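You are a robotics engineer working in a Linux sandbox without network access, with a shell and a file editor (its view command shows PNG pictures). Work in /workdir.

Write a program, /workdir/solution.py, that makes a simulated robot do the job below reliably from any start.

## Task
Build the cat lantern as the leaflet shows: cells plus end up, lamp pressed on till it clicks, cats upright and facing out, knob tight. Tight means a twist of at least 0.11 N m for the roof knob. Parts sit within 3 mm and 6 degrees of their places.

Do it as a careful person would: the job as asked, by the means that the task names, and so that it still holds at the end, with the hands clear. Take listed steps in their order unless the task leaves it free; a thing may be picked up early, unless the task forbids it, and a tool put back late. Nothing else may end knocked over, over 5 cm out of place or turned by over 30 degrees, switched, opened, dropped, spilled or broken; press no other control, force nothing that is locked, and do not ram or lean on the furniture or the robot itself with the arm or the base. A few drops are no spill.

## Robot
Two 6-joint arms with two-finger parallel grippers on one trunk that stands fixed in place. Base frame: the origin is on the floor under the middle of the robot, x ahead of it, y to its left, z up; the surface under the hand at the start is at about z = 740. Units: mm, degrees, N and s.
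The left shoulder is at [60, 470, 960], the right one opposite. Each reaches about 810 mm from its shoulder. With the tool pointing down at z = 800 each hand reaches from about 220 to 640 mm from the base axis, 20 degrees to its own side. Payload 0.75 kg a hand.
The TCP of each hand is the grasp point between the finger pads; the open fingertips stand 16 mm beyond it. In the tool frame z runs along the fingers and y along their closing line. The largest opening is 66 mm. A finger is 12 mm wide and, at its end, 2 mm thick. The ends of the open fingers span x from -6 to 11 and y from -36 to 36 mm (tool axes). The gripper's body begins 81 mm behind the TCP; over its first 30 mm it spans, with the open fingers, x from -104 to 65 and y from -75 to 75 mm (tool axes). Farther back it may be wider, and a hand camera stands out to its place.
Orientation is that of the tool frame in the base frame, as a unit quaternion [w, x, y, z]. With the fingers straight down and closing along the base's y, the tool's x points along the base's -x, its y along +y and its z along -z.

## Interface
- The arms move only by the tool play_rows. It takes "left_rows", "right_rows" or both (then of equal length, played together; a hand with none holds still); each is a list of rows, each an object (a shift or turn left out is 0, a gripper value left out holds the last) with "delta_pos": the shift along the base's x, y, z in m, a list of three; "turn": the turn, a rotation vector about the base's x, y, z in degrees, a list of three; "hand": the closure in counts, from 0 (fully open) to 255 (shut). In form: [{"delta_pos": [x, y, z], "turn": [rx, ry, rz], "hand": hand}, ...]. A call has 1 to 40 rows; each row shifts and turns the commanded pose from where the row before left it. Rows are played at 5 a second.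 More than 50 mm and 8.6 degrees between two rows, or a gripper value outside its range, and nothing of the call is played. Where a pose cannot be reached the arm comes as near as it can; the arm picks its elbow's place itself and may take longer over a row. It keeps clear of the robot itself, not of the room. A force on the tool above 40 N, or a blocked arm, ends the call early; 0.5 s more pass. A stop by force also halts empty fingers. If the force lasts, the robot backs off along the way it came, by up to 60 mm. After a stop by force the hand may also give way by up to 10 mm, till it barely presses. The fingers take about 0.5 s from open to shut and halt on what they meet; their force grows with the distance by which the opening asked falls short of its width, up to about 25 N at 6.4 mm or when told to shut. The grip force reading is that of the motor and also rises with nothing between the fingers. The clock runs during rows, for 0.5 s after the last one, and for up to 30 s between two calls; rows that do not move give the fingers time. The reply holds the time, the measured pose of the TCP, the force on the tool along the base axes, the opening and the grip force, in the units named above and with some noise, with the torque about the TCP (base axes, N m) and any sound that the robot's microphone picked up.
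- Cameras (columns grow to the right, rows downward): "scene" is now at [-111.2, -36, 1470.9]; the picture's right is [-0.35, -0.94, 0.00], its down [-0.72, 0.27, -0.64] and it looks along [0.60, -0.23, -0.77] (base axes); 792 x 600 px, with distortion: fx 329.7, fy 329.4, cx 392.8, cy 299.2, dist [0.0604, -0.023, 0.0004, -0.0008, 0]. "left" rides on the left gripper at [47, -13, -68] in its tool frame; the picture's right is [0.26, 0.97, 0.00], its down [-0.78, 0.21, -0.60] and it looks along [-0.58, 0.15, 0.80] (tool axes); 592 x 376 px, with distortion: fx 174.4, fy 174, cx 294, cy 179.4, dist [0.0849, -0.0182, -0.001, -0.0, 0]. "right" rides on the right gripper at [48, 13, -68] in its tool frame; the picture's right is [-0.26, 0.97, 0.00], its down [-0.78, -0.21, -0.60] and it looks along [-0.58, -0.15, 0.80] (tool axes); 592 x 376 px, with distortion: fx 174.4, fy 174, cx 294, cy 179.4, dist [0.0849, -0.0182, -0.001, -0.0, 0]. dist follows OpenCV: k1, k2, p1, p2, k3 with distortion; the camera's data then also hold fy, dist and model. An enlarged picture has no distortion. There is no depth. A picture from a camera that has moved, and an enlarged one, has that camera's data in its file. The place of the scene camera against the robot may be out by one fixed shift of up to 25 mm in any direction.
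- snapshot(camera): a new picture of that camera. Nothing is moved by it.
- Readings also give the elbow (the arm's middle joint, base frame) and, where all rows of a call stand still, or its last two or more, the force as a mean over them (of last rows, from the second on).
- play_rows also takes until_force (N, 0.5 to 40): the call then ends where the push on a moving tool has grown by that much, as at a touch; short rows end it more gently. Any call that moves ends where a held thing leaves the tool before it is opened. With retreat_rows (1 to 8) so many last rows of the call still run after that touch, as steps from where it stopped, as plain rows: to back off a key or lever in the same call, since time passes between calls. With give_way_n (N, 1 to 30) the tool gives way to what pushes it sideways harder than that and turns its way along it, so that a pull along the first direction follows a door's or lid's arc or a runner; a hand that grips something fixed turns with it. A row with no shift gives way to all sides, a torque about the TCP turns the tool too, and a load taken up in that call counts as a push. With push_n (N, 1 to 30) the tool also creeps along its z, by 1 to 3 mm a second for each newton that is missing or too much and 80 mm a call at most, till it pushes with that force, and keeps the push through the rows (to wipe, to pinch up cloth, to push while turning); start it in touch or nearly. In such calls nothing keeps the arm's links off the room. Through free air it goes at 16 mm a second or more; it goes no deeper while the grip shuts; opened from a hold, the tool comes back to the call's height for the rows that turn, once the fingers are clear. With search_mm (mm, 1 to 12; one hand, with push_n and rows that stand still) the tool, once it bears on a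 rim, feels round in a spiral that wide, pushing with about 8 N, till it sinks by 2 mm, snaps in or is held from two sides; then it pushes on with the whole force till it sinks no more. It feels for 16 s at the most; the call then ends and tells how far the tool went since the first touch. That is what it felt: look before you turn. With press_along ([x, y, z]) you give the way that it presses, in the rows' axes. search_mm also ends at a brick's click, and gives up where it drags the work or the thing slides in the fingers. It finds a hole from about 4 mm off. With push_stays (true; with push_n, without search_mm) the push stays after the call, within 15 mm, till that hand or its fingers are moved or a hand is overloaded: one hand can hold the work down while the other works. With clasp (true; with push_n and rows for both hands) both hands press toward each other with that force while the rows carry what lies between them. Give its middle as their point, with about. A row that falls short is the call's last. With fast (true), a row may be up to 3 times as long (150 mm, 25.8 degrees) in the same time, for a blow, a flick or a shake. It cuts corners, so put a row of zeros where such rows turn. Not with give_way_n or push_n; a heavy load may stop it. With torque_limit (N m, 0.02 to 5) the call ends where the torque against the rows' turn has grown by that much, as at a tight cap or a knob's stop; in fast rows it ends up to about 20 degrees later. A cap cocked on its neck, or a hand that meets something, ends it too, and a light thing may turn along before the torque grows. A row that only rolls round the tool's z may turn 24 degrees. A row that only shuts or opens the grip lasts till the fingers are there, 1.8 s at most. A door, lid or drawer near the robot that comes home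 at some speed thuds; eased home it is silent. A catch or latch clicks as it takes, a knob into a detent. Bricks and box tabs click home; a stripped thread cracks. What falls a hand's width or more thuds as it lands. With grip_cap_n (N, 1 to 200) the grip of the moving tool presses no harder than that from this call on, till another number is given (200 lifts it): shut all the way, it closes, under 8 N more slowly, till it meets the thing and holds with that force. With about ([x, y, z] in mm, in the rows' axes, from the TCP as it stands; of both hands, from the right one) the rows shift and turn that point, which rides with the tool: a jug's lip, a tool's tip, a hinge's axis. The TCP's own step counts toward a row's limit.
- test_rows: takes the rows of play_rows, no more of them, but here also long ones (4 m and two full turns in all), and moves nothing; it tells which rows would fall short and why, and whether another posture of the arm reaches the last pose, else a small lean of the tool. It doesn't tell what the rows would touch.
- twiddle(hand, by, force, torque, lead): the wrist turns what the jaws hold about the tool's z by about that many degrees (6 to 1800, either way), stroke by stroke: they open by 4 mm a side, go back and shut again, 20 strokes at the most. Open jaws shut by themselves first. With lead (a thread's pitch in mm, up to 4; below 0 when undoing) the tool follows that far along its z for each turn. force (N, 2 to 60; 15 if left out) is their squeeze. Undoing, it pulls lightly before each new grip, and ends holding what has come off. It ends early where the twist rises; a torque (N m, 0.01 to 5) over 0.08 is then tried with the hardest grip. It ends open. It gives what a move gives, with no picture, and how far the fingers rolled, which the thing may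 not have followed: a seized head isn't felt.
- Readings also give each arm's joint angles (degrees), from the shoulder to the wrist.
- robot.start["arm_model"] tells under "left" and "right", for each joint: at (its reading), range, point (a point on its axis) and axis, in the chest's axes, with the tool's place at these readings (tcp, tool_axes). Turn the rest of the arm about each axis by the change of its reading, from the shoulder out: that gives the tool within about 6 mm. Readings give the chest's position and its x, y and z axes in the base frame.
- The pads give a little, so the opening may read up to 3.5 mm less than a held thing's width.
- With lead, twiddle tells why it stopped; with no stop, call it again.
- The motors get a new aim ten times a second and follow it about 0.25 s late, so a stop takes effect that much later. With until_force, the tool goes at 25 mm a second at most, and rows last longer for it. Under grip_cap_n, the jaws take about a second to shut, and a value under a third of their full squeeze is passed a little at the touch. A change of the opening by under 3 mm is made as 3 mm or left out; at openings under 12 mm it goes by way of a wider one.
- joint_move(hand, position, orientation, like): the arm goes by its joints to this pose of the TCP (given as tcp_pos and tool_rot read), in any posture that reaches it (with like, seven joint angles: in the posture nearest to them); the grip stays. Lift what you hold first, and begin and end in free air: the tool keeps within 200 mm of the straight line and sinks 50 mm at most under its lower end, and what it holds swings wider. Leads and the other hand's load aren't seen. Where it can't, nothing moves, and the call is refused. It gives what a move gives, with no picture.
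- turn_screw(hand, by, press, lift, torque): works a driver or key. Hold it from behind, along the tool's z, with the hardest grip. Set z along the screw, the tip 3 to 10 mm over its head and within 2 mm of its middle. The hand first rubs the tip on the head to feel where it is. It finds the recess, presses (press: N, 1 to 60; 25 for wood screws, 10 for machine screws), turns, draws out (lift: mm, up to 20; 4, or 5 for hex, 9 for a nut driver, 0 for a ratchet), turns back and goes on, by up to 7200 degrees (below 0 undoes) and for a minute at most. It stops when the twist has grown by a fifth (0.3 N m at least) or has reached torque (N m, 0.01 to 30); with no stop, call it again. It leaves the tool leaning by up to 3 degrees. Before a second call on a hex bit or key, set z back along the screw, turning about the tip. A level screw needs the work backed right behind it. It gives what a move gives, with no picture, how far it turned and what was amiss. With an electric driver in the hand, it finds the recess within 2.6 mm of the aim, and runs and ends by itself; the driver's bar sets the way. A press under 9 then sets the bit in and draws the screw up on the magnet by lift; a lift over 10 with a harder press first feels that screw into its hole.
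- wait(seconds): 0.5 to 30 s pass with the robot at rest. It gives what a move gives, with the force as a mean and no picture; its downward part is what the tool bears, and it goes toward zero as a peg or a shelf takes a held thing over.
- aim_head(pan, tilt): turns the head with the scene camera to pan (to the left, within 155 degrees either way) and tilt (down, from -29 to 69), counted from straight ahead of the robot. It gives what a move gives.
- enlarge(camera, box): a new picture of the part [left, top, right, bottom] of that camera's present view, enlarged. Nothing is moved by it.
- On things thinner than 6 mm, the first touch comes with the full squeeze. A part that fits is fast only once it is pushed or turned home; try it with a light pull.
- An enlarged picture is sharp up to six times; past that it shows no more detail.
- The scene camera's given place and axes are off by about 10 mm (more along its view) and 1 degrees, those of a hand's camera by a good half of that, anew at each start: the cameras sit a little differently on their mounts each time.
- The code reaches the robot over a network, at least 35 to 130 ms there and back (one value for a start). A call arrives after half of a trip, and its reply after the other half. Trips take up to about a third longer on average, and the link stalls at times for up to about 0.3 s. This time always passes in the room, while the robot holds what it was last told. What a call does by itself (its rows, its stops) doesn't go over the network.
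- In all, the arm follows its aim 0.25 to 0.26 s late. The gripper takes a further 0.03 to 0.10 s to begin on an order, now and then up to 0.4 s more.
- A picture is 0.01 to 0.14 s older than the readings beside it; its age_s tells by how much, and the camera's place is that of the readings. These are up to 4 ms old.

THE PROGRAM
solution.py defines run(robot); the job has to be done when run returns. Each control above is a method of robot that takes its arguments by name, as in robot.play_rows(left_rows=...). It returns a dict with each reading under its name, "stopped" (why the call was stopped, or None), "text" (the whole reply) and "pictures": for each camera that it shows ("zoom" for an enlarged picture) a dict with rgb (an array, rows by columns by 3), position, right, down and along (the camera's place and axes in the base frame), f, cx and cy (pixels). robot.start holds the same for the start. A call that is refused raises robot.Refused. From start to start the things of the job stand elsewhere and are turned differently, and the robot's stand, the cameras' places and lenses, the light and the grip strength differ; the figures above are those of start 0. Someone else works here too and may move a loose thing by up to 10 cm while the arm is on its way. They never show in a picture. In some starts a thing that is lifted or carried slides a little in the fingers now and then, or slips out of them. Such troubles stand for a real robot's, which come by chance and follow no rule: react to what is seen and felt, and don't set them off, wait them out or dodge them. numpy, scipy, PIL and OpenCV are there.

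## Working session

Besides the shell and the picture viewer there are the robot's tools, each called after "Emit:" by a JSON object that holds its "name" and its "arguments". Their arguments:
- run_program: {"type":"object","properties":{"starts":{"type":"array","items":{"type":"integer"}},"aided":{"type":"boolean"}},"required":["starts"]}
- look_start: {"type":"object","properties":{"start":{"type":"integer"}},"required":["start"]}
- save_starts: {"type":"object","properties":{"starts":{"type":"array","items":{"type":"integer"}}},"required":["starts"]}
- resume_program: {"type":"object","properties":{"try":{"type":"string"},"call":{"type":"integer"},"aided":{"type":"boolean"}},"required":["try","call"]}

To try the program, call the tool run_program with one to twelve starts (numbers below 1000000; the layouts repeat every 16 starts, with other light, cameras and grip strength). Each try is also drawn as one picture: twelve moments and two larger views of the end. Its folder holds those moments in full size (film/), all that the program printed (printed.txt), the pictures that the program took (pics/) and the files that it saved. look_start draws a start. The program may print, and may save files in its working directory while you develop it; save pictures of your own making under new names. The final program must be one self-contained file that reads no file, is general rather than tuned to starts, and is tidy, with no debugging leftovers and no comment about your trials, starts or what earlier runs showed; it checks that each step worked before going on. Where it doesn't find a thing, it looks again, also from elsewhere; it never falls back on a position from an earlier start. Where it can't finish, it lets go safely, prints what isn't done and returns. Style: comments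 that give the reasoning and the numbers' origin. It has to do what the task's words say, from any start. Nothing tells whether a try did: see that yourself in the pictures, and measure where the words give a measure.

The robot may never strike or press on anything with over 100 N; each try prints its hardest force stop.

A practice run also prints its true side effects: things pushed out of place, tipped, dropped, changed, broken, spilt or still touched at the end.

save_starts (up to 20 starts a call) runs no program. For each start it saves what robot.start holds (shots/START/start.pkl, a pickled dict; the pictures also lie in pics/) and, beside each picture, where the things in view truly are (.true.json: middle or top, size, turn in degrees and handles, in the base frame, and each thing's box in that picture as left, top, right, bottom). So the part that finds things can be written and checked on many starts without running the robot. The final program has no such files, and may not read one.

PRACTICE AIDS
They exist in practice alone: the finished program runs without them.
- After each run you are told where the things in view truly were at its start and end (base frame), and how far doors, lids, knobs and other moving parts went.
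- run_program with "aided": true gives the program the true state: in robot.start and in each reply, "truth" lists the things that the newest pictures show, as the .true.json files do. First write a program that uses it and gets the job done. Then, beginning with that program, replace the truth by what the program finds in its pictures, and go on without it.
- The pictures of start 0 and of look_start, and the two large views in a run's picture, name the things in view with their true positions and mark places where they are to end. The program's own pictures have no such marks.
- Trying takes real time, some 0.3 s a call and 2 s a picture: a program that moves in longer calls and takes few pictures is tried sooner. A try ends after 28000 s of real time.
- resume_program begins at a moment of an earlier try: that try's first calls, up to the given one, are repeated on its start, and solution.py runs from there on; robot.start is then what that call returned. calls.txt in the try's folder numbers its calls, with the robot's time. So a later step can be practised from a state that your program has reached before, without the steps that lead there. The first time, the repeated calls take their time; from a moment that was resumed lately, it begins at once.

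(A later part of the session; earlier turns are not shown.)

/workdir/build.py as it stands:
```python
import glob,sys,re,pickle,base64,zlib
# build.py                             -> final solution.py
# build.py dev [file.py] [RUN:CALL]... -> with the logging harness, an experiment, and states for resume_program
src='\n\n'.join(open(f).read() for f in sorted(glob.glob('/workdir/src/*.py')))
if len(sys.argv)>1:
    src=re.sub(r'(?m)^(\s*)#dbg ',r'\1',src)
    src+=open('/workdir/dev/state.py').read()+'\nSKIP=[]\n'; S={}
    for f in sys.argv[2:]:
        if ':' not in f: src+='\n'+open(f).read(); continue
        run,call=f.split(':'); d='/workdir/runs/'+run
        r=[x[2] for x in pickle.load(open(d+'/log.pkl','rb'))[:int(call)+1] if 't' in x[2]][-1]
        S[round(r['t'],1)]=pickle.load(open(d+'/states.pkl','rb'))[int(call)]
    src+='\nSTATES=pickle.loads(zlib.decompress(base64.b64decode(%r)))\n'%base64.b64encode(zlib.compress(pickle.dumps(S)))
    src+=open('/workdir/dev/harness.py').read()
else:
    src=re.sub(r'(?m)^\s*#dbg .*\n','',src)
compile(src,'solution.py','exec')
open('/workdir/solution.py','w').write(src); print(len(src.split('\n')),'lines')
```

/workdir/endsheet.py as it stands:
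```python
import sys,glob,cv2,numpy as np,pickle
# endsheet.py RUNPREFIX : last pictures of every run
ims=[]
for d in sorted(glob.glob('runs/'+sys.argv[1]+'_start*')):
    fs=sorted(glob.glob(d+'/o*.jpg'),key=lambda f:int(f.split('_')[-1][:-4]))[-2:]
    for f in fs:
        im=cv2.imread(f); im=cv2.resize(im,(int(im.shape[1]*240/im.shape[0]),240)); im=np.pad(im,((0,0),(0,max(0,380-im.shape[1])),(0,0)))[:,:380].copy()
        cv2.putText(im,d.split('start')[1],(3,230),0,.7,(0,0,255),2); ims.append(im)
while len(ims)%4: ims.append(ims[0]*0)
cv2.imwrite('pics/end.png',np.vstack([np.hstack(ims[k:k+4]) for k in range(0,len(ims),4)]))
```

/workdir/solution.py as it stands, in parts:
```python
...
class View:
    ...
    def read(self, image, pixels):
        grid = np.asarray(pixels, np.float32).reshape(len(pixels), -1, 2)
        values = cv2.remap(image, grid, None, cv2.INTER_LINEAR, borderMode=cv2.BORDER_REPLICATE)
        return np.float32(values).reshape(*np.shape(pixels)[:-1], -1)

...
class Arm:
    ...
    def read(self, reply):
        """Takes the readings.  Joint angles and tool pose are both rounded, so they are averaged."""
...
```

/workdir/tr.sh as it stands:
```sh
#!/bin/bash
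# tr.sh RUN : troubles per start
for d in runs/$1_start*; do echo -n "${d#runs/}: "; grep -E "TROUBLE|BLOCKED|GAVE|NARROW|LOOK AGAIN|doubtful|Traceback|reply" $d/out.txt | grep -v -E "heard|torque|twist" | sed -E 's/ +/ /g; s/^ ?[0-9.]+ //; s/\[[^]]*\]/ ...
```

Emit:
{"name": "run_program", "arguments": {"starts": [182,183,185,186,188,189,190,191,192,196,197,200]}}

```text
start 182: the program ran to its end; ended at 1805 s after 1101 calls; force stops 0; side effects: none; picture: runs/028_start182/film.png
truly, at the start (base frame, mm): alkaline cell middle [376.0, 249.0, 765.0], turned -58.0 degrees; alkaline cell middle [448.0, 193.0, 779.0], turned 143.0 degrees; alkaline cell middle [381.0, 134.0, 779.0], turned -95.0 degrees; lamp diffuser middle [393.0, -78.0, 763.0], turned 24.0 degrees; corner post middle [482.0, 42.0, 801.0], turned -90.0 degrees; corner post middle [482.0, -8.0, 801.0], turned -90.0 degrees; corner post middle [537.0, 42.0, 801.0], turned -90.0 degrees; corner post middle [537.0, -8.0, 801.0], turned -90.0 degrees; corner post middle [592.0, 42.0, 801.0], turned -90.0 degrees; corner post middle [592.0, -8.0, 801.0], turned -90.0 degrees; cat panel middle [483.0, 195.0, 789.0], turned -90.0 degrees; cat panel middle [483.0, 115.0, 789.0], turned -90.0 degrees; cat panel middle [538.0, 195.0, 789.0], turned -90.0 degrees; cat panel middle [538.0, 115.0, 789.0], turned -90.0 degrees; cat panel middle [593.0, 195.0, 789.0], turned -90.0 degrees; cat panel middle [593.0, 115.0, 789.0], turned -90.0 degrees
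truly, at the end (base frame, mm): alkaline cell middle [506.0, -130.0, 787.0], turned -147.0 degrees; alkaline cell middle [483.0, -116.0, 787.0], turned 151.0 degrees; alkaline cell middle [482.0, -143.0, 787.0], turned -125.0 degrees; lamp diffuser middle [490.0, -130.0, 831.0], turned 5.0 degrees; corner post middle [538.0, -105.0, 808.0], turned -92.0 degrees; corner post middle [536.0, -159.0, 808.0], turned -152.0 degrees; corner post middle [492.0, -76.0, 808.0], turned -152.0 degrees; corner post middle [489.0, -184.0, 808.0], turned -92.0 degrees; corner post middle [445.0, -101.0, 808.0], turned -93.0 degrees; corner post middle [443.0, -155.0, 808.0], turned -152.0 degrees; cat panel middle [537.0, -132.0, 809.0], turned 87.0 degrees; cat panel middle [515.0, -90.0, 809.0], turned 147.0 degrees; cat panel middle [468.0, -89.0, 809.0], turned -153.0 degrees; cat panel middle [512.0, -172.0, 809.0], turned 27.0 degrees; cat panel middle [465.0, -170.0, 809.0], turned -33.0 degrees; cat panel middle [444.0, -128.0, 809.0], turned -93.0 degrees
The lantern is built.
1804.5 #1101 END real 4313 cpu 377

start 183: the program ran to its end; ended at 1594 s after 977 calls; force stops 0; side effects: none; picture: runs/028_start183/film.png
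truly, at the start (base frame, mm): alkaline cell middle [325.0, 148.0, 765.0], turned 14.0 degrees; alkaline cell middle [398.0, 53.0, 779.0], turned 69.0 degrees; alkaline cell middle [279.0, -60.0, 747.0], turned 87.0 degrees; lamp diffuser middle [348.0, -216.0, 763.0], turned 142.0 degrees; corner post middle [432.0, -58.0, 801.0], turned -90.0 degrees; corner post middle [432.0, -108.0, 801.0], turned -90.0 degrees; corner post middle [487.0, -58.0, 801.0], turned -90.0 degrees; corner post middle [487.0, -108.0, 801.0], turned -90.0 degrees; corner post middle [542.0, -58.0, 801.0], turned -90.0 degrees; corner post middle [542.0, -108.0, 801.0], turned -90.0 degrees; cat panel middle [433.0, 95.0, 789.0], turned -90.0 degrees; cat panel middle [433.0, 15.0, 789.0], turned -90.0 degrees; cat panel middle [488.0, 95.0, 789.0], turned -90.0 degrees; cat panel middle [488.0, 15.0, 789.0], turned -90.0 degrees; cat panel middle [543.0, 95.0, 789.0], turned -90.0 degrees; cat panel middle [543.0, 15.0, 789.0], turned -90.0 degrees
truly, at the end (base frame, mm): alkaline cell middle [455.0, -230.0, 787.0], turned 115.0 degrees; alkaline cell middle [433.0, -216.0, 787.0], turned -67.0 degrees; alkaline cell middle [432.0, -243.0, 787.0], turned 167.0 degrees; lamp diffuser middle [440.0, -230.0, 831.0], turned 128.0 degrees; corner post middle [486.0, -258.0, 808.0], turned -152.0 degrees; corner post middle [392.0, -255.0, 808.0], turned -152.0 degrees; corner post middle [394.0, -201.0, 808.0], turned -92.0 degrees; corner post middle [442.0, -176.0, 808.0], turned -152.0 degrees; corner post middle [438.0, -284.0, 808.0], turned -92.0 degrees; cat panel middle [415.0, -269.0, 809.0], turned -33.0 degrees; cat panel middle [487.0, -232.0, 809.0], turned 87.0 degrees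; cat panel middle [418.0, -188.0, 809.0], turned -153.0 degrees; cat panel middle [465.0, -190.0, 809.0], turned 147.0 degrees; cat panel middle [461.0, -271.0, 809.0], turned 27.0 degrees; cat panel middle [393.0, -228.0, 809.0], turned -93.0 degrees; top frame middle [440.0, -230.0, 850.0], turned -92.0 degrees
The lantern is built.
1593.7 #977 END real 3878 cpu 395

start 185: the program ran to its end; ended at 1562 s after 952 calls; force stops 0; side effects: none; picture: runs/028_start185/film.png
truly, at the start (base frame, mm): alkaline cell middle [343.0, 109.0, 779.0], turned 10.0 degrees; alkaline cell middle [318.0, 55.0, 779.0], turned -168.0 degrees; alkaline cell middle [228.0, -45.0, 747.0], turned -94.0 degrees; lamp diffuser middle [342.0, -53.0, 763.0], turned 144.0 degrees; corner post middle [382.0, -8.0, 801.0], turned -90.0 degrees; corner post middle [382.0, -58.0, 801.0], turned -90.0 degrees; corner post middle [437.0, -8.0, 801.0], turned -90.0 degrees; corner post middle [437.0, -58.0, 801.0], turned -90.0 degrees; corner post middle [492.0, -8.0, 801.0], turned -90.0 degrees; corner post middle [492.0, -58.0, 801.0], turned -90.0 degrees; cat panel middle [383.0, 145.0, 789.0], turned -90.0 degrees; cat panel middle [383.0, 65.0, 789.0], turned -90.0 degrees; cat panel middle [438.0, 145.0, 789.0], turned -90.0 degrees; cat panel middle [438.0, 65.0, 789.0], turned -90.0 degrees; cat panel middle [493.0, 145.0, 789.0], turned -90.0 degrees; cat panel middle [493.0, 65.0, 789.0], turned -90.0 degrees
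truly, at the end (base frame, mm): alkaline cell middle [383.0, -166.0, 787.0], turned -101.0 degrees; alkaline cell middle [405.0, -180.0, 787.0], turned 116.0 degrees; alkaline cell middle [382.0, -193.0, 787.0], turned -58.0 degrees; lamp diffuser middle [390.0, -180.0, 831.0], turned -174.0 degrees; corner post middle [342.0, -205.0, 808.0], turned -152.0 degrees; corner post middle [438.0, -154.0, 808.0], turned -93.0 degrees; corner post middle [344.0, -151.0, 808.0], turned -92.0 degrees; corner post middle [436.0, -208.0, 808.0], turned -152.0 degrees; corner post middle [392.0, -126.0, 808.0], turned -153.0 degrees; corner post middle [388.0, -234.0, 808.0], turned -92.0 degrees; cat panel middle [365.0, -219.0, 809.0], turned -33.0 degrees; cat panel middle [437.0, -182.0, 809.0], turned 87.0 degrees; cat panel middle [343.0, -178.0, 809.0], turned -93.0 degrees; cat panel middle [415.0, -140.0, 809.0], turned 147.0 degrees; cat panel middle [412.0, -221.0, 809.0], turned 27.0 degrees; cat panel middle [368.0, -138.0, 809.0], turned -153.0 degrees
The lantern is built.
1561.7 #952 END real 3827 cpu 361

start 186: the program ran to its end; ended at 1518 s after 900 calls; force stops 0; side effects: none; picture: runs/028_start186/film.png
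truly, at the start (base frame, mm): alkaline cell middle [349.0, 317.0, 779.0], turned -146.0 degrees; alkaline cell middle [284.0, 209.0, 779.0], turned -177.0 degrees; alkaline cell middle [287.0, 61.0, 779.0], turned 7.0 degrees; lamp diffuser middle [265.0, -49.0, 763.0], turned -47.0 degrees; corner post middle [382.0, 142.0, 801.0], turned -90.0 degrees; corner post middle [382.0, 92.0, 801.0], turned -90.0 degrees; corner post middle [437.0, 142.0, 801.0], turned -90.0 degrees; corner post middle [437.0, 92.0, 801.0], turned -90.0 degrees; corner post middle [492.0, 142.0, 801.0], turned -90.0 degrees; corner post middle [492.0, 92.0, 801.0], turned -90.0 degrees; cat panel middle [383.0, 295.0, 789.0], turned -90.0 degrees; cat panel middle [383.0, 215.0, 789.0], turned -90.0 degrees; cat panel middle [438.0, 295.0, 789.0], turned -90.0 degrees; cat panel middle [438.0, 215.0, 789.0], turned -90.0 degrees; cat panel middle [493.0, 295.0, 789.0], turned -90.0 degrees; cat panel middle [493.0, 215.0, 789.0], turned -90.0 degrees
truly, at the end (base frame, mm): alkaline cell middle [383.0, -17.0, 787.0], turned -177.0 degrees; corner post middle [345.0, -1.0, 808.0], turned -92.0 degrees; corner post middle [438.0, -5.0, 808.0], turned -93.0 degrees; corner post middle [392.0, 24.0, 808.0], turned -153.0 degrees; corner post middle [389.0, -84.0, 808.0], turned -92.0 degrees; corner post middle [343.0, -55.0, 808.0], turned -152.0 degrees; corner post middle [436.0, -59.0, 808.0], turned -152.0 degrees; cat panel middle [412.0, -72.0, 809.0], turned 27.0 degrees; cat panel middle [369.0, 12.0, 809.0], turned -153.0 degrees; cat panel middle [415.0, 10.0, 809.0], turned 147.0 degrees; cat panel middle [344.0, -28.0, 809.0], turned -93.0 degrees; cat panel middle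 [437.0, -32.0, 809.0], turned 87.0 degrees; cat panel middle [365.0, -69.0, 809.0], turned -32.0 degrees; top frame middle [390.0, -30.0, 850.0], turned -92.0 degrees; lantern roof middle [390.0, -29.0, 875.0], turned -93.0 degrees; roof knob middle [390.0, -29.0, 908.0], turned 47.0 degrees
The lantern is built.
1518.2 #900 END real 3736 cpu 381

start 188: the program ran to its end; ended at 1805 s after 1164 calls; force stops 0; side effects: none; picture: runs/028_start188/film.png
truly, at the start (base frame, mm): alkaline cell middle [458.0, 335.0, 779.0], turned 9.0 degrees; alkaline cell middle [397.0, 253.0, 779.0], turned -172.0 degrees; alkaline cell middle [330.0, -71.0, 779.0], turned 84.0 degrees; lamp diffuser middle [414.0, -146.0, 763.0], turned 18.0 degrees; corner post middle [432.0, 142.0, 801.0], turned -90.0 degrees; corner post middle [432.0, 92.0, 801.0], turned -90.0 degrees; corner post middle [487.0, 142.0, 801.0], turned -90.0 degrees; corner post middle [487.0, 92.0, 801.0], turned -90.0 degrees; corner post middle [542.0, 142.0, 801.0], turned -90.0 degrees; corner post middle [542.0, 92.0, 801.0], turned -90.0 degrees; cat panel middle [433.0, 295.0, 789.0], turned -90.0 degrees; cat panel middle [433.0, 215.0, 789.0], turned -90.0 degrees; cat panel middle [488.0, 295.0, 789.0], turned -90.0 degrees; cat panel middle [488.0, 215.0, 789.0], turned -90.0 degrees; cat panel middle [543.0, 295.0, 789.0], turned -90.0 degrees; cat panel middle [543.0, 215.0, 789.0], turned -90.0 degrees
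truly, at the end (base frame, mm): alkaline cell middle [432.0, -16.0, 787.0], turned 36.0 degrees; alkaline cell middle [455.0, -30.0, 787.0], turned 103.0 degrees; lamp diffuser middle [439.0, -30.0, 831.0], turned 15.0 degrees; corner post middle [487.0, -4.0, 808.0], turned -92.0 degrees; corner post middle [486.0, -58.0, 808.0], turned -152.0 degrees; corner post middle [393.0, -2.0, 808.0], turned -92.0 degrees; corner post middle [438.0, -84.0, 808.0], turned -92.0 degrees; corner post middle [441.0, 24.0, 808.0], turned -152.0 degrees; corner post middle [392.0, -56.0, 808.0], turned -152.0 degrees; cat panel middle [486.0, -32.0, 809.0], turned 88.0 degrees; cat panel middle [464.0, 10.0, 809.0], turned 148.0 degrees; cat panel middle [462.0, -71.0, 809.0], turned 28.0 degrees; cat panel middle [393.0, -29.0, 809.0], turned -92.0 degrees; cat panel middle [417.0, 11.0, 809.0], turned -152.0 degrees; cat panel middle [415.0, -70.0, 809.0], turned -32.0 degrees; top frame middle [440.0, -30.0, 850.0], turned -91.0 degrees
The lantern is built.
1804.8 #1164 END real 4433 cpu 356

start 189: the program ran to its end; ended at 1650 s after 1027 calls; force stops 0; side effects: none; picture: runs/028_start189/film.png
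truly, at the start (base frame, mm): alkaline cell middle [349.0, 249.0, 765.0], turned -132.0 degrees; alkaline cell middle [374.0, 58.0, 779.0], turned 103.0 degrees; lamp diffuser middle [328.0, -186.0, 763.0], turned 93.0 degrees; corner post middle [432.0, 42.0, 801.0], turned -90.0 degrees; corner post middle [432.0, -8.0, 801.0], turned -90.0 degrees; corner post middle [487.0, 42.0, 801.0], turned -90.0 degrees; corner post middle [487.0, -8.0, 801.0], turned -90.0 degrees; corner post middle [542.0, 42.0, 801.0], turned -90.0 degrees; corner post middle [542.0, -8.0, 801.0], turned -90.0 degrees; cat panel middle [433.0, 195.0, 789.0], turned -90.0 degrees; cat panel middle [433.0, 115.0, 789.0], turned -90.0 degrees; cat panel middle [488.0, 195.0, 789.0], turned -90.0 degrees; cat panel middle [488.0, 115.0, 789.0], turned -90.0 degrees; cat panel middle [543.0, 195.0, 789.0], turned -90.0 degrees; cat panel middle [543.0, 115.0, 789.0], turned -90.0 degrees; top frame middle [506.0, -300.0, 767.0], turned -90.0 degrees
truly, at the end (base frame, mm): alkaline cell middle [456.0, -131.0, 787.0], turned 158.0 degrees; alkaline cell middle [432.0, -143.0, 787.0], turned 84.0 degrees; lamp diffuser middle [440.0, -130.0, 831.0], turned 89.0 degrees; corner post middle [486.0, -159.0, 808.0], turned -152.0 degrees; corner post middle [438.0, -184.0, 808.0], turned -93.0 degrees; corner post middle [442.0, -76.0, 808.0], turned -153.0 degrees; corner post middle [488.0, -104.0, 808.0], turned -92.0 degrees; corner post middle [394.0, -101.0, 808.0], turned -92.0 degrees; corner post middle [392.0, -155.0, 808.0], turned -152.0 degrees; cat panel middle [465.0, -90.0, 809.0], turned 147.0 degrees; cat panel middle [415.0, -169.0, 809.0], turned -33.0 degrees; cat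 panel middle [487.0, -132.0, 809.0], turned 87.0 degrees; cat panel middle [462.0, -172.0, 809.0], turned 27.0 degrees; cat panel middle [393.0, -128.0, 809.0], turned -93.0 degrees; cat panel middle [418.0, -89.0, 809.0], turned -153.0 degrees; top frame middle [440.0, -130.0, 850.0], turned -92.0 degrees
The lantern is built.
1650.3 #1027 END real 3878 cpu 444

start 190: the program ran to its end; ended at 1720 s after 1017 calls; force stops 0; side effects: none; picture: runs/028_start190/film.png
truly, at the start (base frame, mm): alkaline cell middle [447.0, 215.0, 747.0], turned -178.0 degrees; alkaline cell middle [361.0, 121.0, 779.0], turned -56.0 degrees; alkaline cell middle [362.0, 61.0, 779.0], turned -113.0 degrees; lamp diffuser middle [370.0, -264.0, 763.0], turned -176.0 degrees; corner post middle [482.0, -8.0, 801.0], turned -90.0 degrees; corner post middle [482.0, -58.0, 801.0], turned -90.0 degrees; corner post middle [537.0, -8.0, 801.0], turned -90.0 degrees; corner post middle [537.0, -58.0, 801.0], turned -90.0 degrees; corner post middle [592.0, -8.0, 801.0], turned -90.0 degrees; corner post middle [592.0, -58.0, 801.0], turned -90.0 degrees; cat panel middle [483.0, 145.0, 789.0], turned -90.0 degrees; cat panel middle [483.0, 65.0, 789.0], turned -90.0 degrees; cat panel middle [538.0, 145.0, 789.0], turned -90.0 degrees; cat panel middle [538.0, 65.0, 789.0], turned -90.0 degrees; cat panel middle [593.0, 145.0, 789.0], turned -90.0 degrees; cat panel middle [593.0, 65.0, 789.0], turned -90.0 degrees
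truly, at the end (base frame, mm): alkaline cell middle [505.0, -180.0, 787.0], turned -169.0 degrees; alkaline cell middle [481.0, -193.0, 787.0], turned -76.0 degrees; alkaline cell middle [482.0, -166.0, 787.0], turned -72.0 degrees; lamp diffuser middle [489.0, -179.0, 831.0], turned -179.0 degrees; corner post middle [537.0, -154.0, 808.0], turned -92.0 degrees; corner post middle [491.0, -126.0, 808.0], turned -152.0 degrees; corner post middle [443.0, -151.0, 808.0], turned -92.0 degrees; corner post middle [488.0, -234.0, 808.0], turned -92.0 degrees; corner post middle [442.0, -205.0, 808.0], turned -32.0 degrees; corner post middle [535.0, -208.0, 808.0], turned -152.0 degrees; cat panel middle [536.0, -182.0, 809.0], turned 88.0 degrees; cat panel middle [514.0, -140.0, 809.0], turned 148.0 degrees; cat panel middle [442.0, -178.0, 809.0], turned -92.0 degrees; cat panel middle [467.0, -138.0, 809.0], turned -152.0 degrees; cat panel middle [464.0, -219.0, 809.0], turned -32.0 degrees; cat panel middle [511.0, -221.0, 809.0], turned 28.0 degrees
The lantern is built.
1720.4 #1017 END real 4124 cpu 376

start 191: the program ran to its end; ended at 1692 s after 1038 calls; force stops 0; side effects: none; picture: runs/028_start191/film.png
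truly, at the start (base frame, mm): alkaline cell middle [406.0, 294.0, 779.0], turned -131.0 degrees; alkaline cell middle [362.0, 144.0, 779.0], turned 139.0 degrees; alkaline cell middle [368.0, 61.0, 779.0], turned 152.0 degrees; lamp diffuser middle [423.0, -149.0, 763.0], turned 82.0 degrees; corner post middle [432.0, 142.0, 801.0], turned -90.0 degrees; corner post middle [432.0, 92.0, 801.0], turned -90.0 degrees; corner post middle [487.0, 142.0, 801.0], turned -90.0 degrees; corner post middle [487.0, 92.0, 801.0], turned -90.0 degrees; corner post middle [542.0, 142.0, 801.0], turned -90.0 degrees; corner post middle [542.0, 92.0, 801.0], turned -90.0 degrees; cat panel middle [433.0, 295.0, 789.0], turned -90.0 degrees; cat panel middle [433.0, 215.0, 789.0], turned -90.0 degrees; cat panel middle [488.0, 295.0, 789.0], turned -90.0 degrees; cat panel middle [488.0, 215.0, 789.0], turned -90.0 degrees; cat panel middle [543.0, 295.0, 789.0], turned -90.0 degrees; cat panel middle [543.0, 215.0, 789.0], turned -90.0 degrees
truly, at the end (base frame, mm): alkaline cell middle [432.0, -16.0, 787.0], turned -176.0 degrees; alkaline cell middle [455.0, -31.0, 787.0], turned 37.0 degrees; alkaline cell middle [431.0, -43.0, 787.0], turned 134.0 degrees; lamp diffuser middle [439.0, -30.0, 831.0], turned 79.0 degrees; corner post middle [394.0, -1.0, 808.0], turned -92.0 degrees; corner post middle [485.0, -59.0, 808.0], turned -152.0 degrees; corner post middle [441.0, 24.0, 808.0], turned -152.0 degrees; corner post middle [487.0, -4.0, 808.0], turned -92.0 degrees; corner post middle [392.0, -55.0, 808.0], turned -152.0 degrees; corner post middle [438.0, -84.0, 808.0], turned -92.0 degrees; cat panel middle [486.0, -32.0, 809.0], turned 88.0 degrees; cat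 panel middle [465.0, 9.0, 809.0], turned 147.0 degrees; cat panel middle [461.0, -71.0, 809.0], turned 27.0 degrees; cat panel middle [393.0, -28.0, 809.0], turned -93.0 degrees; cat panel middle [418.0, 11.0, 809.0], turned -153.0 degrees; cat panel middle [414.0, -69.0, 809.0], turned -33.0 degrees
The lantern is built.
1691.6 #1038 END real 4111 cpu 357

start 192: the program ran to its end; ended at 1648 s after 973 calls; force stops 0; side effects: none; picture: runs/028_start192/film.png
truly, at the start (base frame, mm): alkaline cell middle [262.0, 258.0, 779.0], turned -111.0 degrees; alkaline cell middle [338.0, 227.0, 779.0], turned -43.0 degrees; alkaline cell middle [411.0, 197.0, 779.0], turned 80.0 degrees; lamp diffuser middle [298.0, -52.0, 763.0], turned -141.0 degrees; corner post middle [382.0, 92.0, 801.0], turned -90.0 degrees; corner post middle [382.0, 42.0, 801.0], turned -90.0 degrees; corner post middle [437.0, 92.0, 801.0], turned -90.0 degrees; corner post middle [437.0, 42.0, 801.0], turned -90.0 degrees; corner post middle [492.0, 92.0, 801.0], turned -90.0 degrees; corner post middle [492.0, 42.0, 801.0], turned -90.0 degrees; cat panel middle [383.0, 245.0, 789.0], turned -90.0 degrees; cat panel middle [383.0, 165.0, 789.0], turned -90.0 degrees; cat panel middle [438.0, 245.0, 789.0], turned -90.0 degrees; cat panel middle [438.0, 165.0, 789.0], turned -90.0 degrees; cat panel middle [493.0, 245.0, 789.0], turned -90.0 degrees; cat panel middle [493.0, 165.0, 789.0], turned -90.0 degrees
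truly, at the end (base frame, mm): alkaline cell middle [406.0, -80.0, 787.0], turned -127.0 degrees; alkaline cell middle [383.0, -66.0, 787.0], turned 52.0 degrees; corner post middle [436.0, -108.0, 808.0], turned -152.0 degrees; corner post middle [389.0, -134.0, 808.0], turned -92.0 degrees; corner post middle [437.0, -54.0, 808.0], turned -92.0 degrees; corner post middle [344.0, -52.0, 808.0], turned -92.0 degrees; corner post middle [391.0, -26.0, 808.0], turned -152.0 degrees; corner post middle [343.0, -106.0, 808.0], turned -152.0 degrees; cat panel middle [437.0, -81.0, 809.0], turned 88.0 degrees; cat panel middle [368.0, -38.0, 809.0], turned -152.0 degrees; cat panel middle [412.0, -121.0, 809.0], turned 28.0 degrees; cat panel middle [365.0, -119.0, 809.0], turned -32.0 degrees; cat panel middle [414.0, -40.0, 809.0], turned 148.0 degrees; cat panel middle [343.0, -78.0, 809.0], turned -92.0 degrees; top frame middle [390.0, -80.0, 850.0], turned -91.0 degrees; lantern roof middle [389.0, -79.0, 875.0], turned 87.0 degrees
The lantern is built.
1647.5 #973 END real 4004 cpu 359

start 196: the program ran to its end; ended at 2059 s after 1211 calls; force stops 0; side effects: none; picture: runs/028_start196/film.png
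truly, at the start (base frame, mm): alkaline cell middle [430.0, 225.0, 779.0], turned -180.0 degrees; alkaline cell middle [378.0, 110.0, 779.0], turned 32.0 degrees; lamp diffuser middle [389.0, 190.0, 763.0], turned -104.0 degrees; corner post middle [482.0, 92.0, 801.0], turned -90.0 degrees; corner post middle [482.0, 42.0, 801.0], turned -90.0 degrees; corner post middle [537.0, 92.0, 801.0], turned -90.0 degrees; corner post middle [537.0, 42.0, 801.0], turned -90.0 degrees; corner post middle [592.0, 92.0, 801.0], turned -90.0 degrees; corner post middle [592.0, 42.0, 801.0], turned -90.0 degrees; cat panel middle [483.0, 245.0, 789.0], turned -90.0 degrees; cat panel middle [483.0, 165.0, 789.0], turned -90.0 degrees; cat panel middle [538.0, 245.0, 789.0], turned -90.0 degrees; cat panel middle [538.0, 165.0, 789.0], turned -90.0 degrees; cat panel middle [593.0, 245.0, 789.0], turned -90.0 degrees; cat panel middle [593.0, 165.0, 789.0], turned -90.0 degrees; top frame middle [556.0, -250.0, 767.0], turned -90.0 degrees
truly, at the end (base frame, mm): alkaline cell middle [506.0, -81.0, 787.0], turned 88.0 degrees; alkaline cell middle [482.0, -93.0, 787.0], turned 12.0 degrees; lamp diffuser middle [491.0, -80.0, 831.0], turned -91.0 degrees; corner post middle [489.0, -134.0, 808.0], turned -92.0 degrees; corner post middle [536.0, -109.0, 808.0], turned -153.0 degrees; corner post middle [492.0, -26.0, 808.0], turned -153.0 degrees; corner post middle [445.0, -51.0, 808.0], turned -92.0 degrees; corner post middle [443.0, -105.0, 808.0], turned -151.0 degrees; cat panel middle [516.0, -41.0, 809.0], turned 147.0 degrees; cat panel middle [537.0, -82.0, 809.0], turned 87.0 degrees; cat panel middle [512.0, -121.0, 809.0], turned 27.0 degrees; cat panel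 middle [444.0, -78.0, 809.0], turned -93.0 degrees; cat panel middle [469.0, -39.0, 809.0], turned -153.0 degrees; cat panel middle [465.0, -120.0, 809.0], turned -33.0 degrees; top frame middle [490.0, -80.0, 850.0], turned -152.0 degrees; lantern roof middle [490.0, -80.0, 875.0], turned 26.0 degrees
The lantern is built.
2059.0 #1211 END real 4684 cpu 414

start 197: the program ran to its end; ended at 1598 s after 988 calls; force stops 0; side effects: none; picture: runs/028_start197/film.png
truly, at the start (base frame, mm): alkaline cell middle [247.0, 170.0, 765.0], turned 5.0 degrees; alkaline cell middle [337.0, 119.0, 779.0], turned 29.0 degrees; alkaline cell middle [267.0, -149.0, 779.0], turned -145.0 degrees; lamp diffuser middle [345.0, -324.0, 763.0], turned 51.0 degrees; corner post middle [382.0, -8.0, 801.0], turned -90.0 degrees; corner post middle [382.0, -58.0, 801.0], turned -90.0 degrees; corner post middle [437.0, -8.0, 801.0], turned -90.0 degrees; corner post middle [437.0, -58.0, 801.0], turned -90.0 degrees; corner post middle [492.0, -8.0, 801.0], turned -90.0 degrees; corner post middle [492.0, -58.0, 801.0], turned -90.0 degrees; cat panel middle [383.0, 145.0, 789.0], turned -90.0 degrees; cat panel middle [383.0, 65.0, 789.0], turned -90.0 degrees; cat panel middle [438.0, 145.0, 789.0], turned -90.0 degrees; cat panel middle [438.0, 65.0, 789.0], turned -90.0 degrees; cat panel middle [493.0, 145.0, 789.0], turned -90.0 degrees; cat panel middle [493.0, 65.0, 789.0], turned -90.0 degrees
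truly, at the end (base frame, mm): alkaline cell middle [382.0, -166.0, 787.0], turned 51.0 degrees; alkaline cell middle [405.0, -180.0, 787.0], turned 106.0 degrees; alkaline cell middle [382.0, -193.0, 787.0], turned -150.0 degrees; lamp diffuser middle [390.0, -180.0, 831.0], turned 65.0 degrees; corner post middle [436.0, -208.0, 808.0], turned -152.0 degrees; corner post middle [392.0, -126.0, 808.0], turned -152.0 degrees; corner post middle [388.0, -234.0, 808.0], turned -92.0 degrees; corner post middle [342.0, -205.0, 808.0], turned -152.0 degrees; corner post middle [437.0, -154.0, 808.0], turned -91.0 degrees; corner post middle [344.0, -151.0, 808.0], turned -92.0 degrees; cat panel middle [365.0, -219.0, 809.0], turned -33.0 degrees; cat panel middle [437.0, -181.0, 809.0], turned 88.0 degrees; cat panel middle [343.0, -178.0, 809.0], turned -93.0 degrees; cat panel middle [414.0, -140.0, 809.0], turned 148.0 degrees; cat panel middle [411.0, -221.0, 809.0], turned 28.0 degrees; cat panel middle [367.0, -139.0, 809.0], turned -152.0 degrees
The lantern is built.
1598.3 #988 END real 3872 cpu 367

start 200: the program ran to its end; ended at 1870 s after 1065 calls; force stops 0; side effects: none; picture: runs/028_start200/film.png
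truly, at the start (base frame, mm): alkaline cell middle [399.0, 318.0, 747.0], turned 3.0 degrees; alkaline cell middle [373.0, 234.0, 779.0], turned -48.0 degrees; alkaline cell middle [279.0, -63.0, 747.0], turned -91.0 degrees; lamp diffuser middle [348.0, -275.0, 763.0], turned -78.0 degrees; corner post middle [432.0, 92.0, 801.0], turned -90.0 degrees; corner post middle [432.0, 42.0, 801.0], turned -90.0 degrees; corner post middle [487.0, 92.0, 801.0], turned -90.0 degrees; corner post middle [487.0, 42.0, 801.0], turned -90.0 degrees; corner post middle [542.0, 92.0, 801.0], turned -90.0 degrees; corner post middle [542.0, 42.0, 801.0], turned -90.0 degrees; cat panel middle [433.0, 245.0, 789.0], turned -90.0 degrees; cat panel middle [433.0, 165.0, 789.0], turned -90.0 degrees; cat panel middle [488.0, 245.0, 789.0], turned -90.0 degrees; cat panel middle [488.0, 165.0, 789.0], turned -90.0 degrees; cat panel middle [543.0, 245.0, 789.0], turned -90.0 degrees; cat panel middle [543.0, 165.0, 789.0], turned -90.0 degrees
truly, at the end (base frame, mm): alkaline cell middle [455.0, -81.0, 787.0], turned 9.0 degrees; alkaline cell middle [433.0, -67.0, 787.0], turned 6.0 degrees; corner post middle [486.0, -108.0, 808.0], turned -32.0 degrees; corner post middle [487.0, -54.0, 808.0], turned -92.0 degrees; corner post middle [442.0, -26.0, 808.0], turned -152.0 degrees; corner post middle [438.0, -134.0, 808.0], turned -92.0 degrees; corner post middle [392.0, -105.0, 808.0], turned -152.0 degrees; corner post middle [394.0, -51.0, 808.0], turned -92.0 degrees; cat panel middle [465.0, -41.0, 809.0], turned 147.0 degrees; cat panel middle [461.0, -121.0, 809.0], turned 27.0 degrees; cat panel middle [487.0, -82.0, 809.0], turned 87.0 degrees; cat panel middle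 [415.0, -119.0, 809.0], turned -33.0 degrees; cat panel middle [418.0, -39.0, 809.0], turned -153.0 degrees; cat panel middle [393.0, -78.0, 809.0], turned -93.0 degrees; top frame middle [440.0, -80.0, 850.0], turned -92.0 degrees; lantern roof middle [439.0, -80.0, 875.0], turned -93.0 degrees
The lantern is built.
1870.4 #1065 END real 4023 cpu 425
```

```bash
cd /workdir; diff -rq src old/src_028; ./tr.sh 028; python endsheet.py 028; grep -h SEATED runs/028_start*/out.txt | sed -E 's/.*SEATED //; s/[][]//g' | python -c "
import sys,numpy as np,re
D={}
for l in sys.stdin:
    m=re.match(r'([a-z ]+?) +(-?\d.*)',l); D.setdefault(m[1],[]).append([float(x) for x in m[2].split()])
np.set_printoptions(precision=1,suppress=True)
for k,v in D.items(): print(k,len(v),np.min(v,0),np.max(v,0))"
```

```text
028_start182: 
028_start183: #51 doubtful cell 0.55  0.30 | #399 travel right  4 72 1.96 0.22 NARROW | #801 TROUBLE the knob is not where it was | 
028_start185: #213 BLOCKED lamp | 
028_start186: #51 doubtful diffuser 0.54  0.22 | 
028_start188: 
028_start189: #53 doubtful cell 0.55  0.12 | #55 doubtful diffuser 0.51  0.42 | 
028_start190: #51 doubtful roof 0.56  0.25 | 
028_start191: 
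028_start192: #155 travel left  2 104 0.71 0.46 NARROW | #172 travel left  2 121 0.18 0.58 NARROW | 
028_start196: #53 doubtful cell 0.54  0.41 | #55 doubtful knob 0.46  61.73 | #69 travel left  3 96 1.34 0.33 NARROW | #537 BLOCKED panel | #660 BLOCKED panel | #710 BLOCKED panel | 
028_start197: #750 reply play_rows stopped in row 7 (right hand): the held thing left the tool; the comm | #750 TROUBLE the right arm met something on its way | 
028_start200: #55 doubtful cell 0.46  87.55 | #58 doubtful cell 0.22  90.57 | #810 travel left  1 91 0.29 0.48 NARROW | 
cell 36 [-0.5 -0.5 -0.6 -0.4 -0.4 -0.1] [0.5 0.3 0.8 0.3 0.5 0.1]
lamp 24 [-0.2 -0.3 -0.6 -0.3 -0.4 -0.5] [0.4 0.2 1.2 0.3 0.4 0.5]
diffuser 12 [-0.4 -0.6 -0.3 -0.3  0.2 -0.5] [ 0.4  0.2 -0.   0.4  0.5  0.8]
post 72 [-0.8 -1.1 -0.4 -0.6 -0.3 -0.8] [0.6 0.6 0.9 1.  0.6 1. ]
panel 72 [-1.2 -0.6 -0.8 -0.7 -1.2 -0.8] [1.5 1.  2.5 1.6 1.  0.8]
top frame 12 [-0.4 -0.5 -0.7 -0.2 -0.2 -0.4] [ 0.4  0.4  0.  -0.  -0.   0.5]
roof 12 [-0.9 -0.9 -0.4 -0.2 -0.3 -0.3] [ 0.9  0.9  0.3 -0.   0.2  0.6]
knob 24 [-1.1 -1.5 -0.8 -0.8 -0.6 -1.3] [0.7 0.7 7.8 0.4 0.7 0.5]
```

```bash
cd /workdir && python build.py && cmp solution.py old/final_028.py && wc -l solution.py && grep -n -i "dbg\|trial\|practice" solution.py | head; python -c "import ast;ast.parse(open('solution.py').read())"; ls runs | tail -15
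```

```text
2502 lines
2501 solution.py
027_start181
027_start184
027_start187
028_start182
028_start183
028_start185
028_start186
028_start188
028_start189
028_start190
028_start191
028_start192
028_start196
028_start197
028_start200
```

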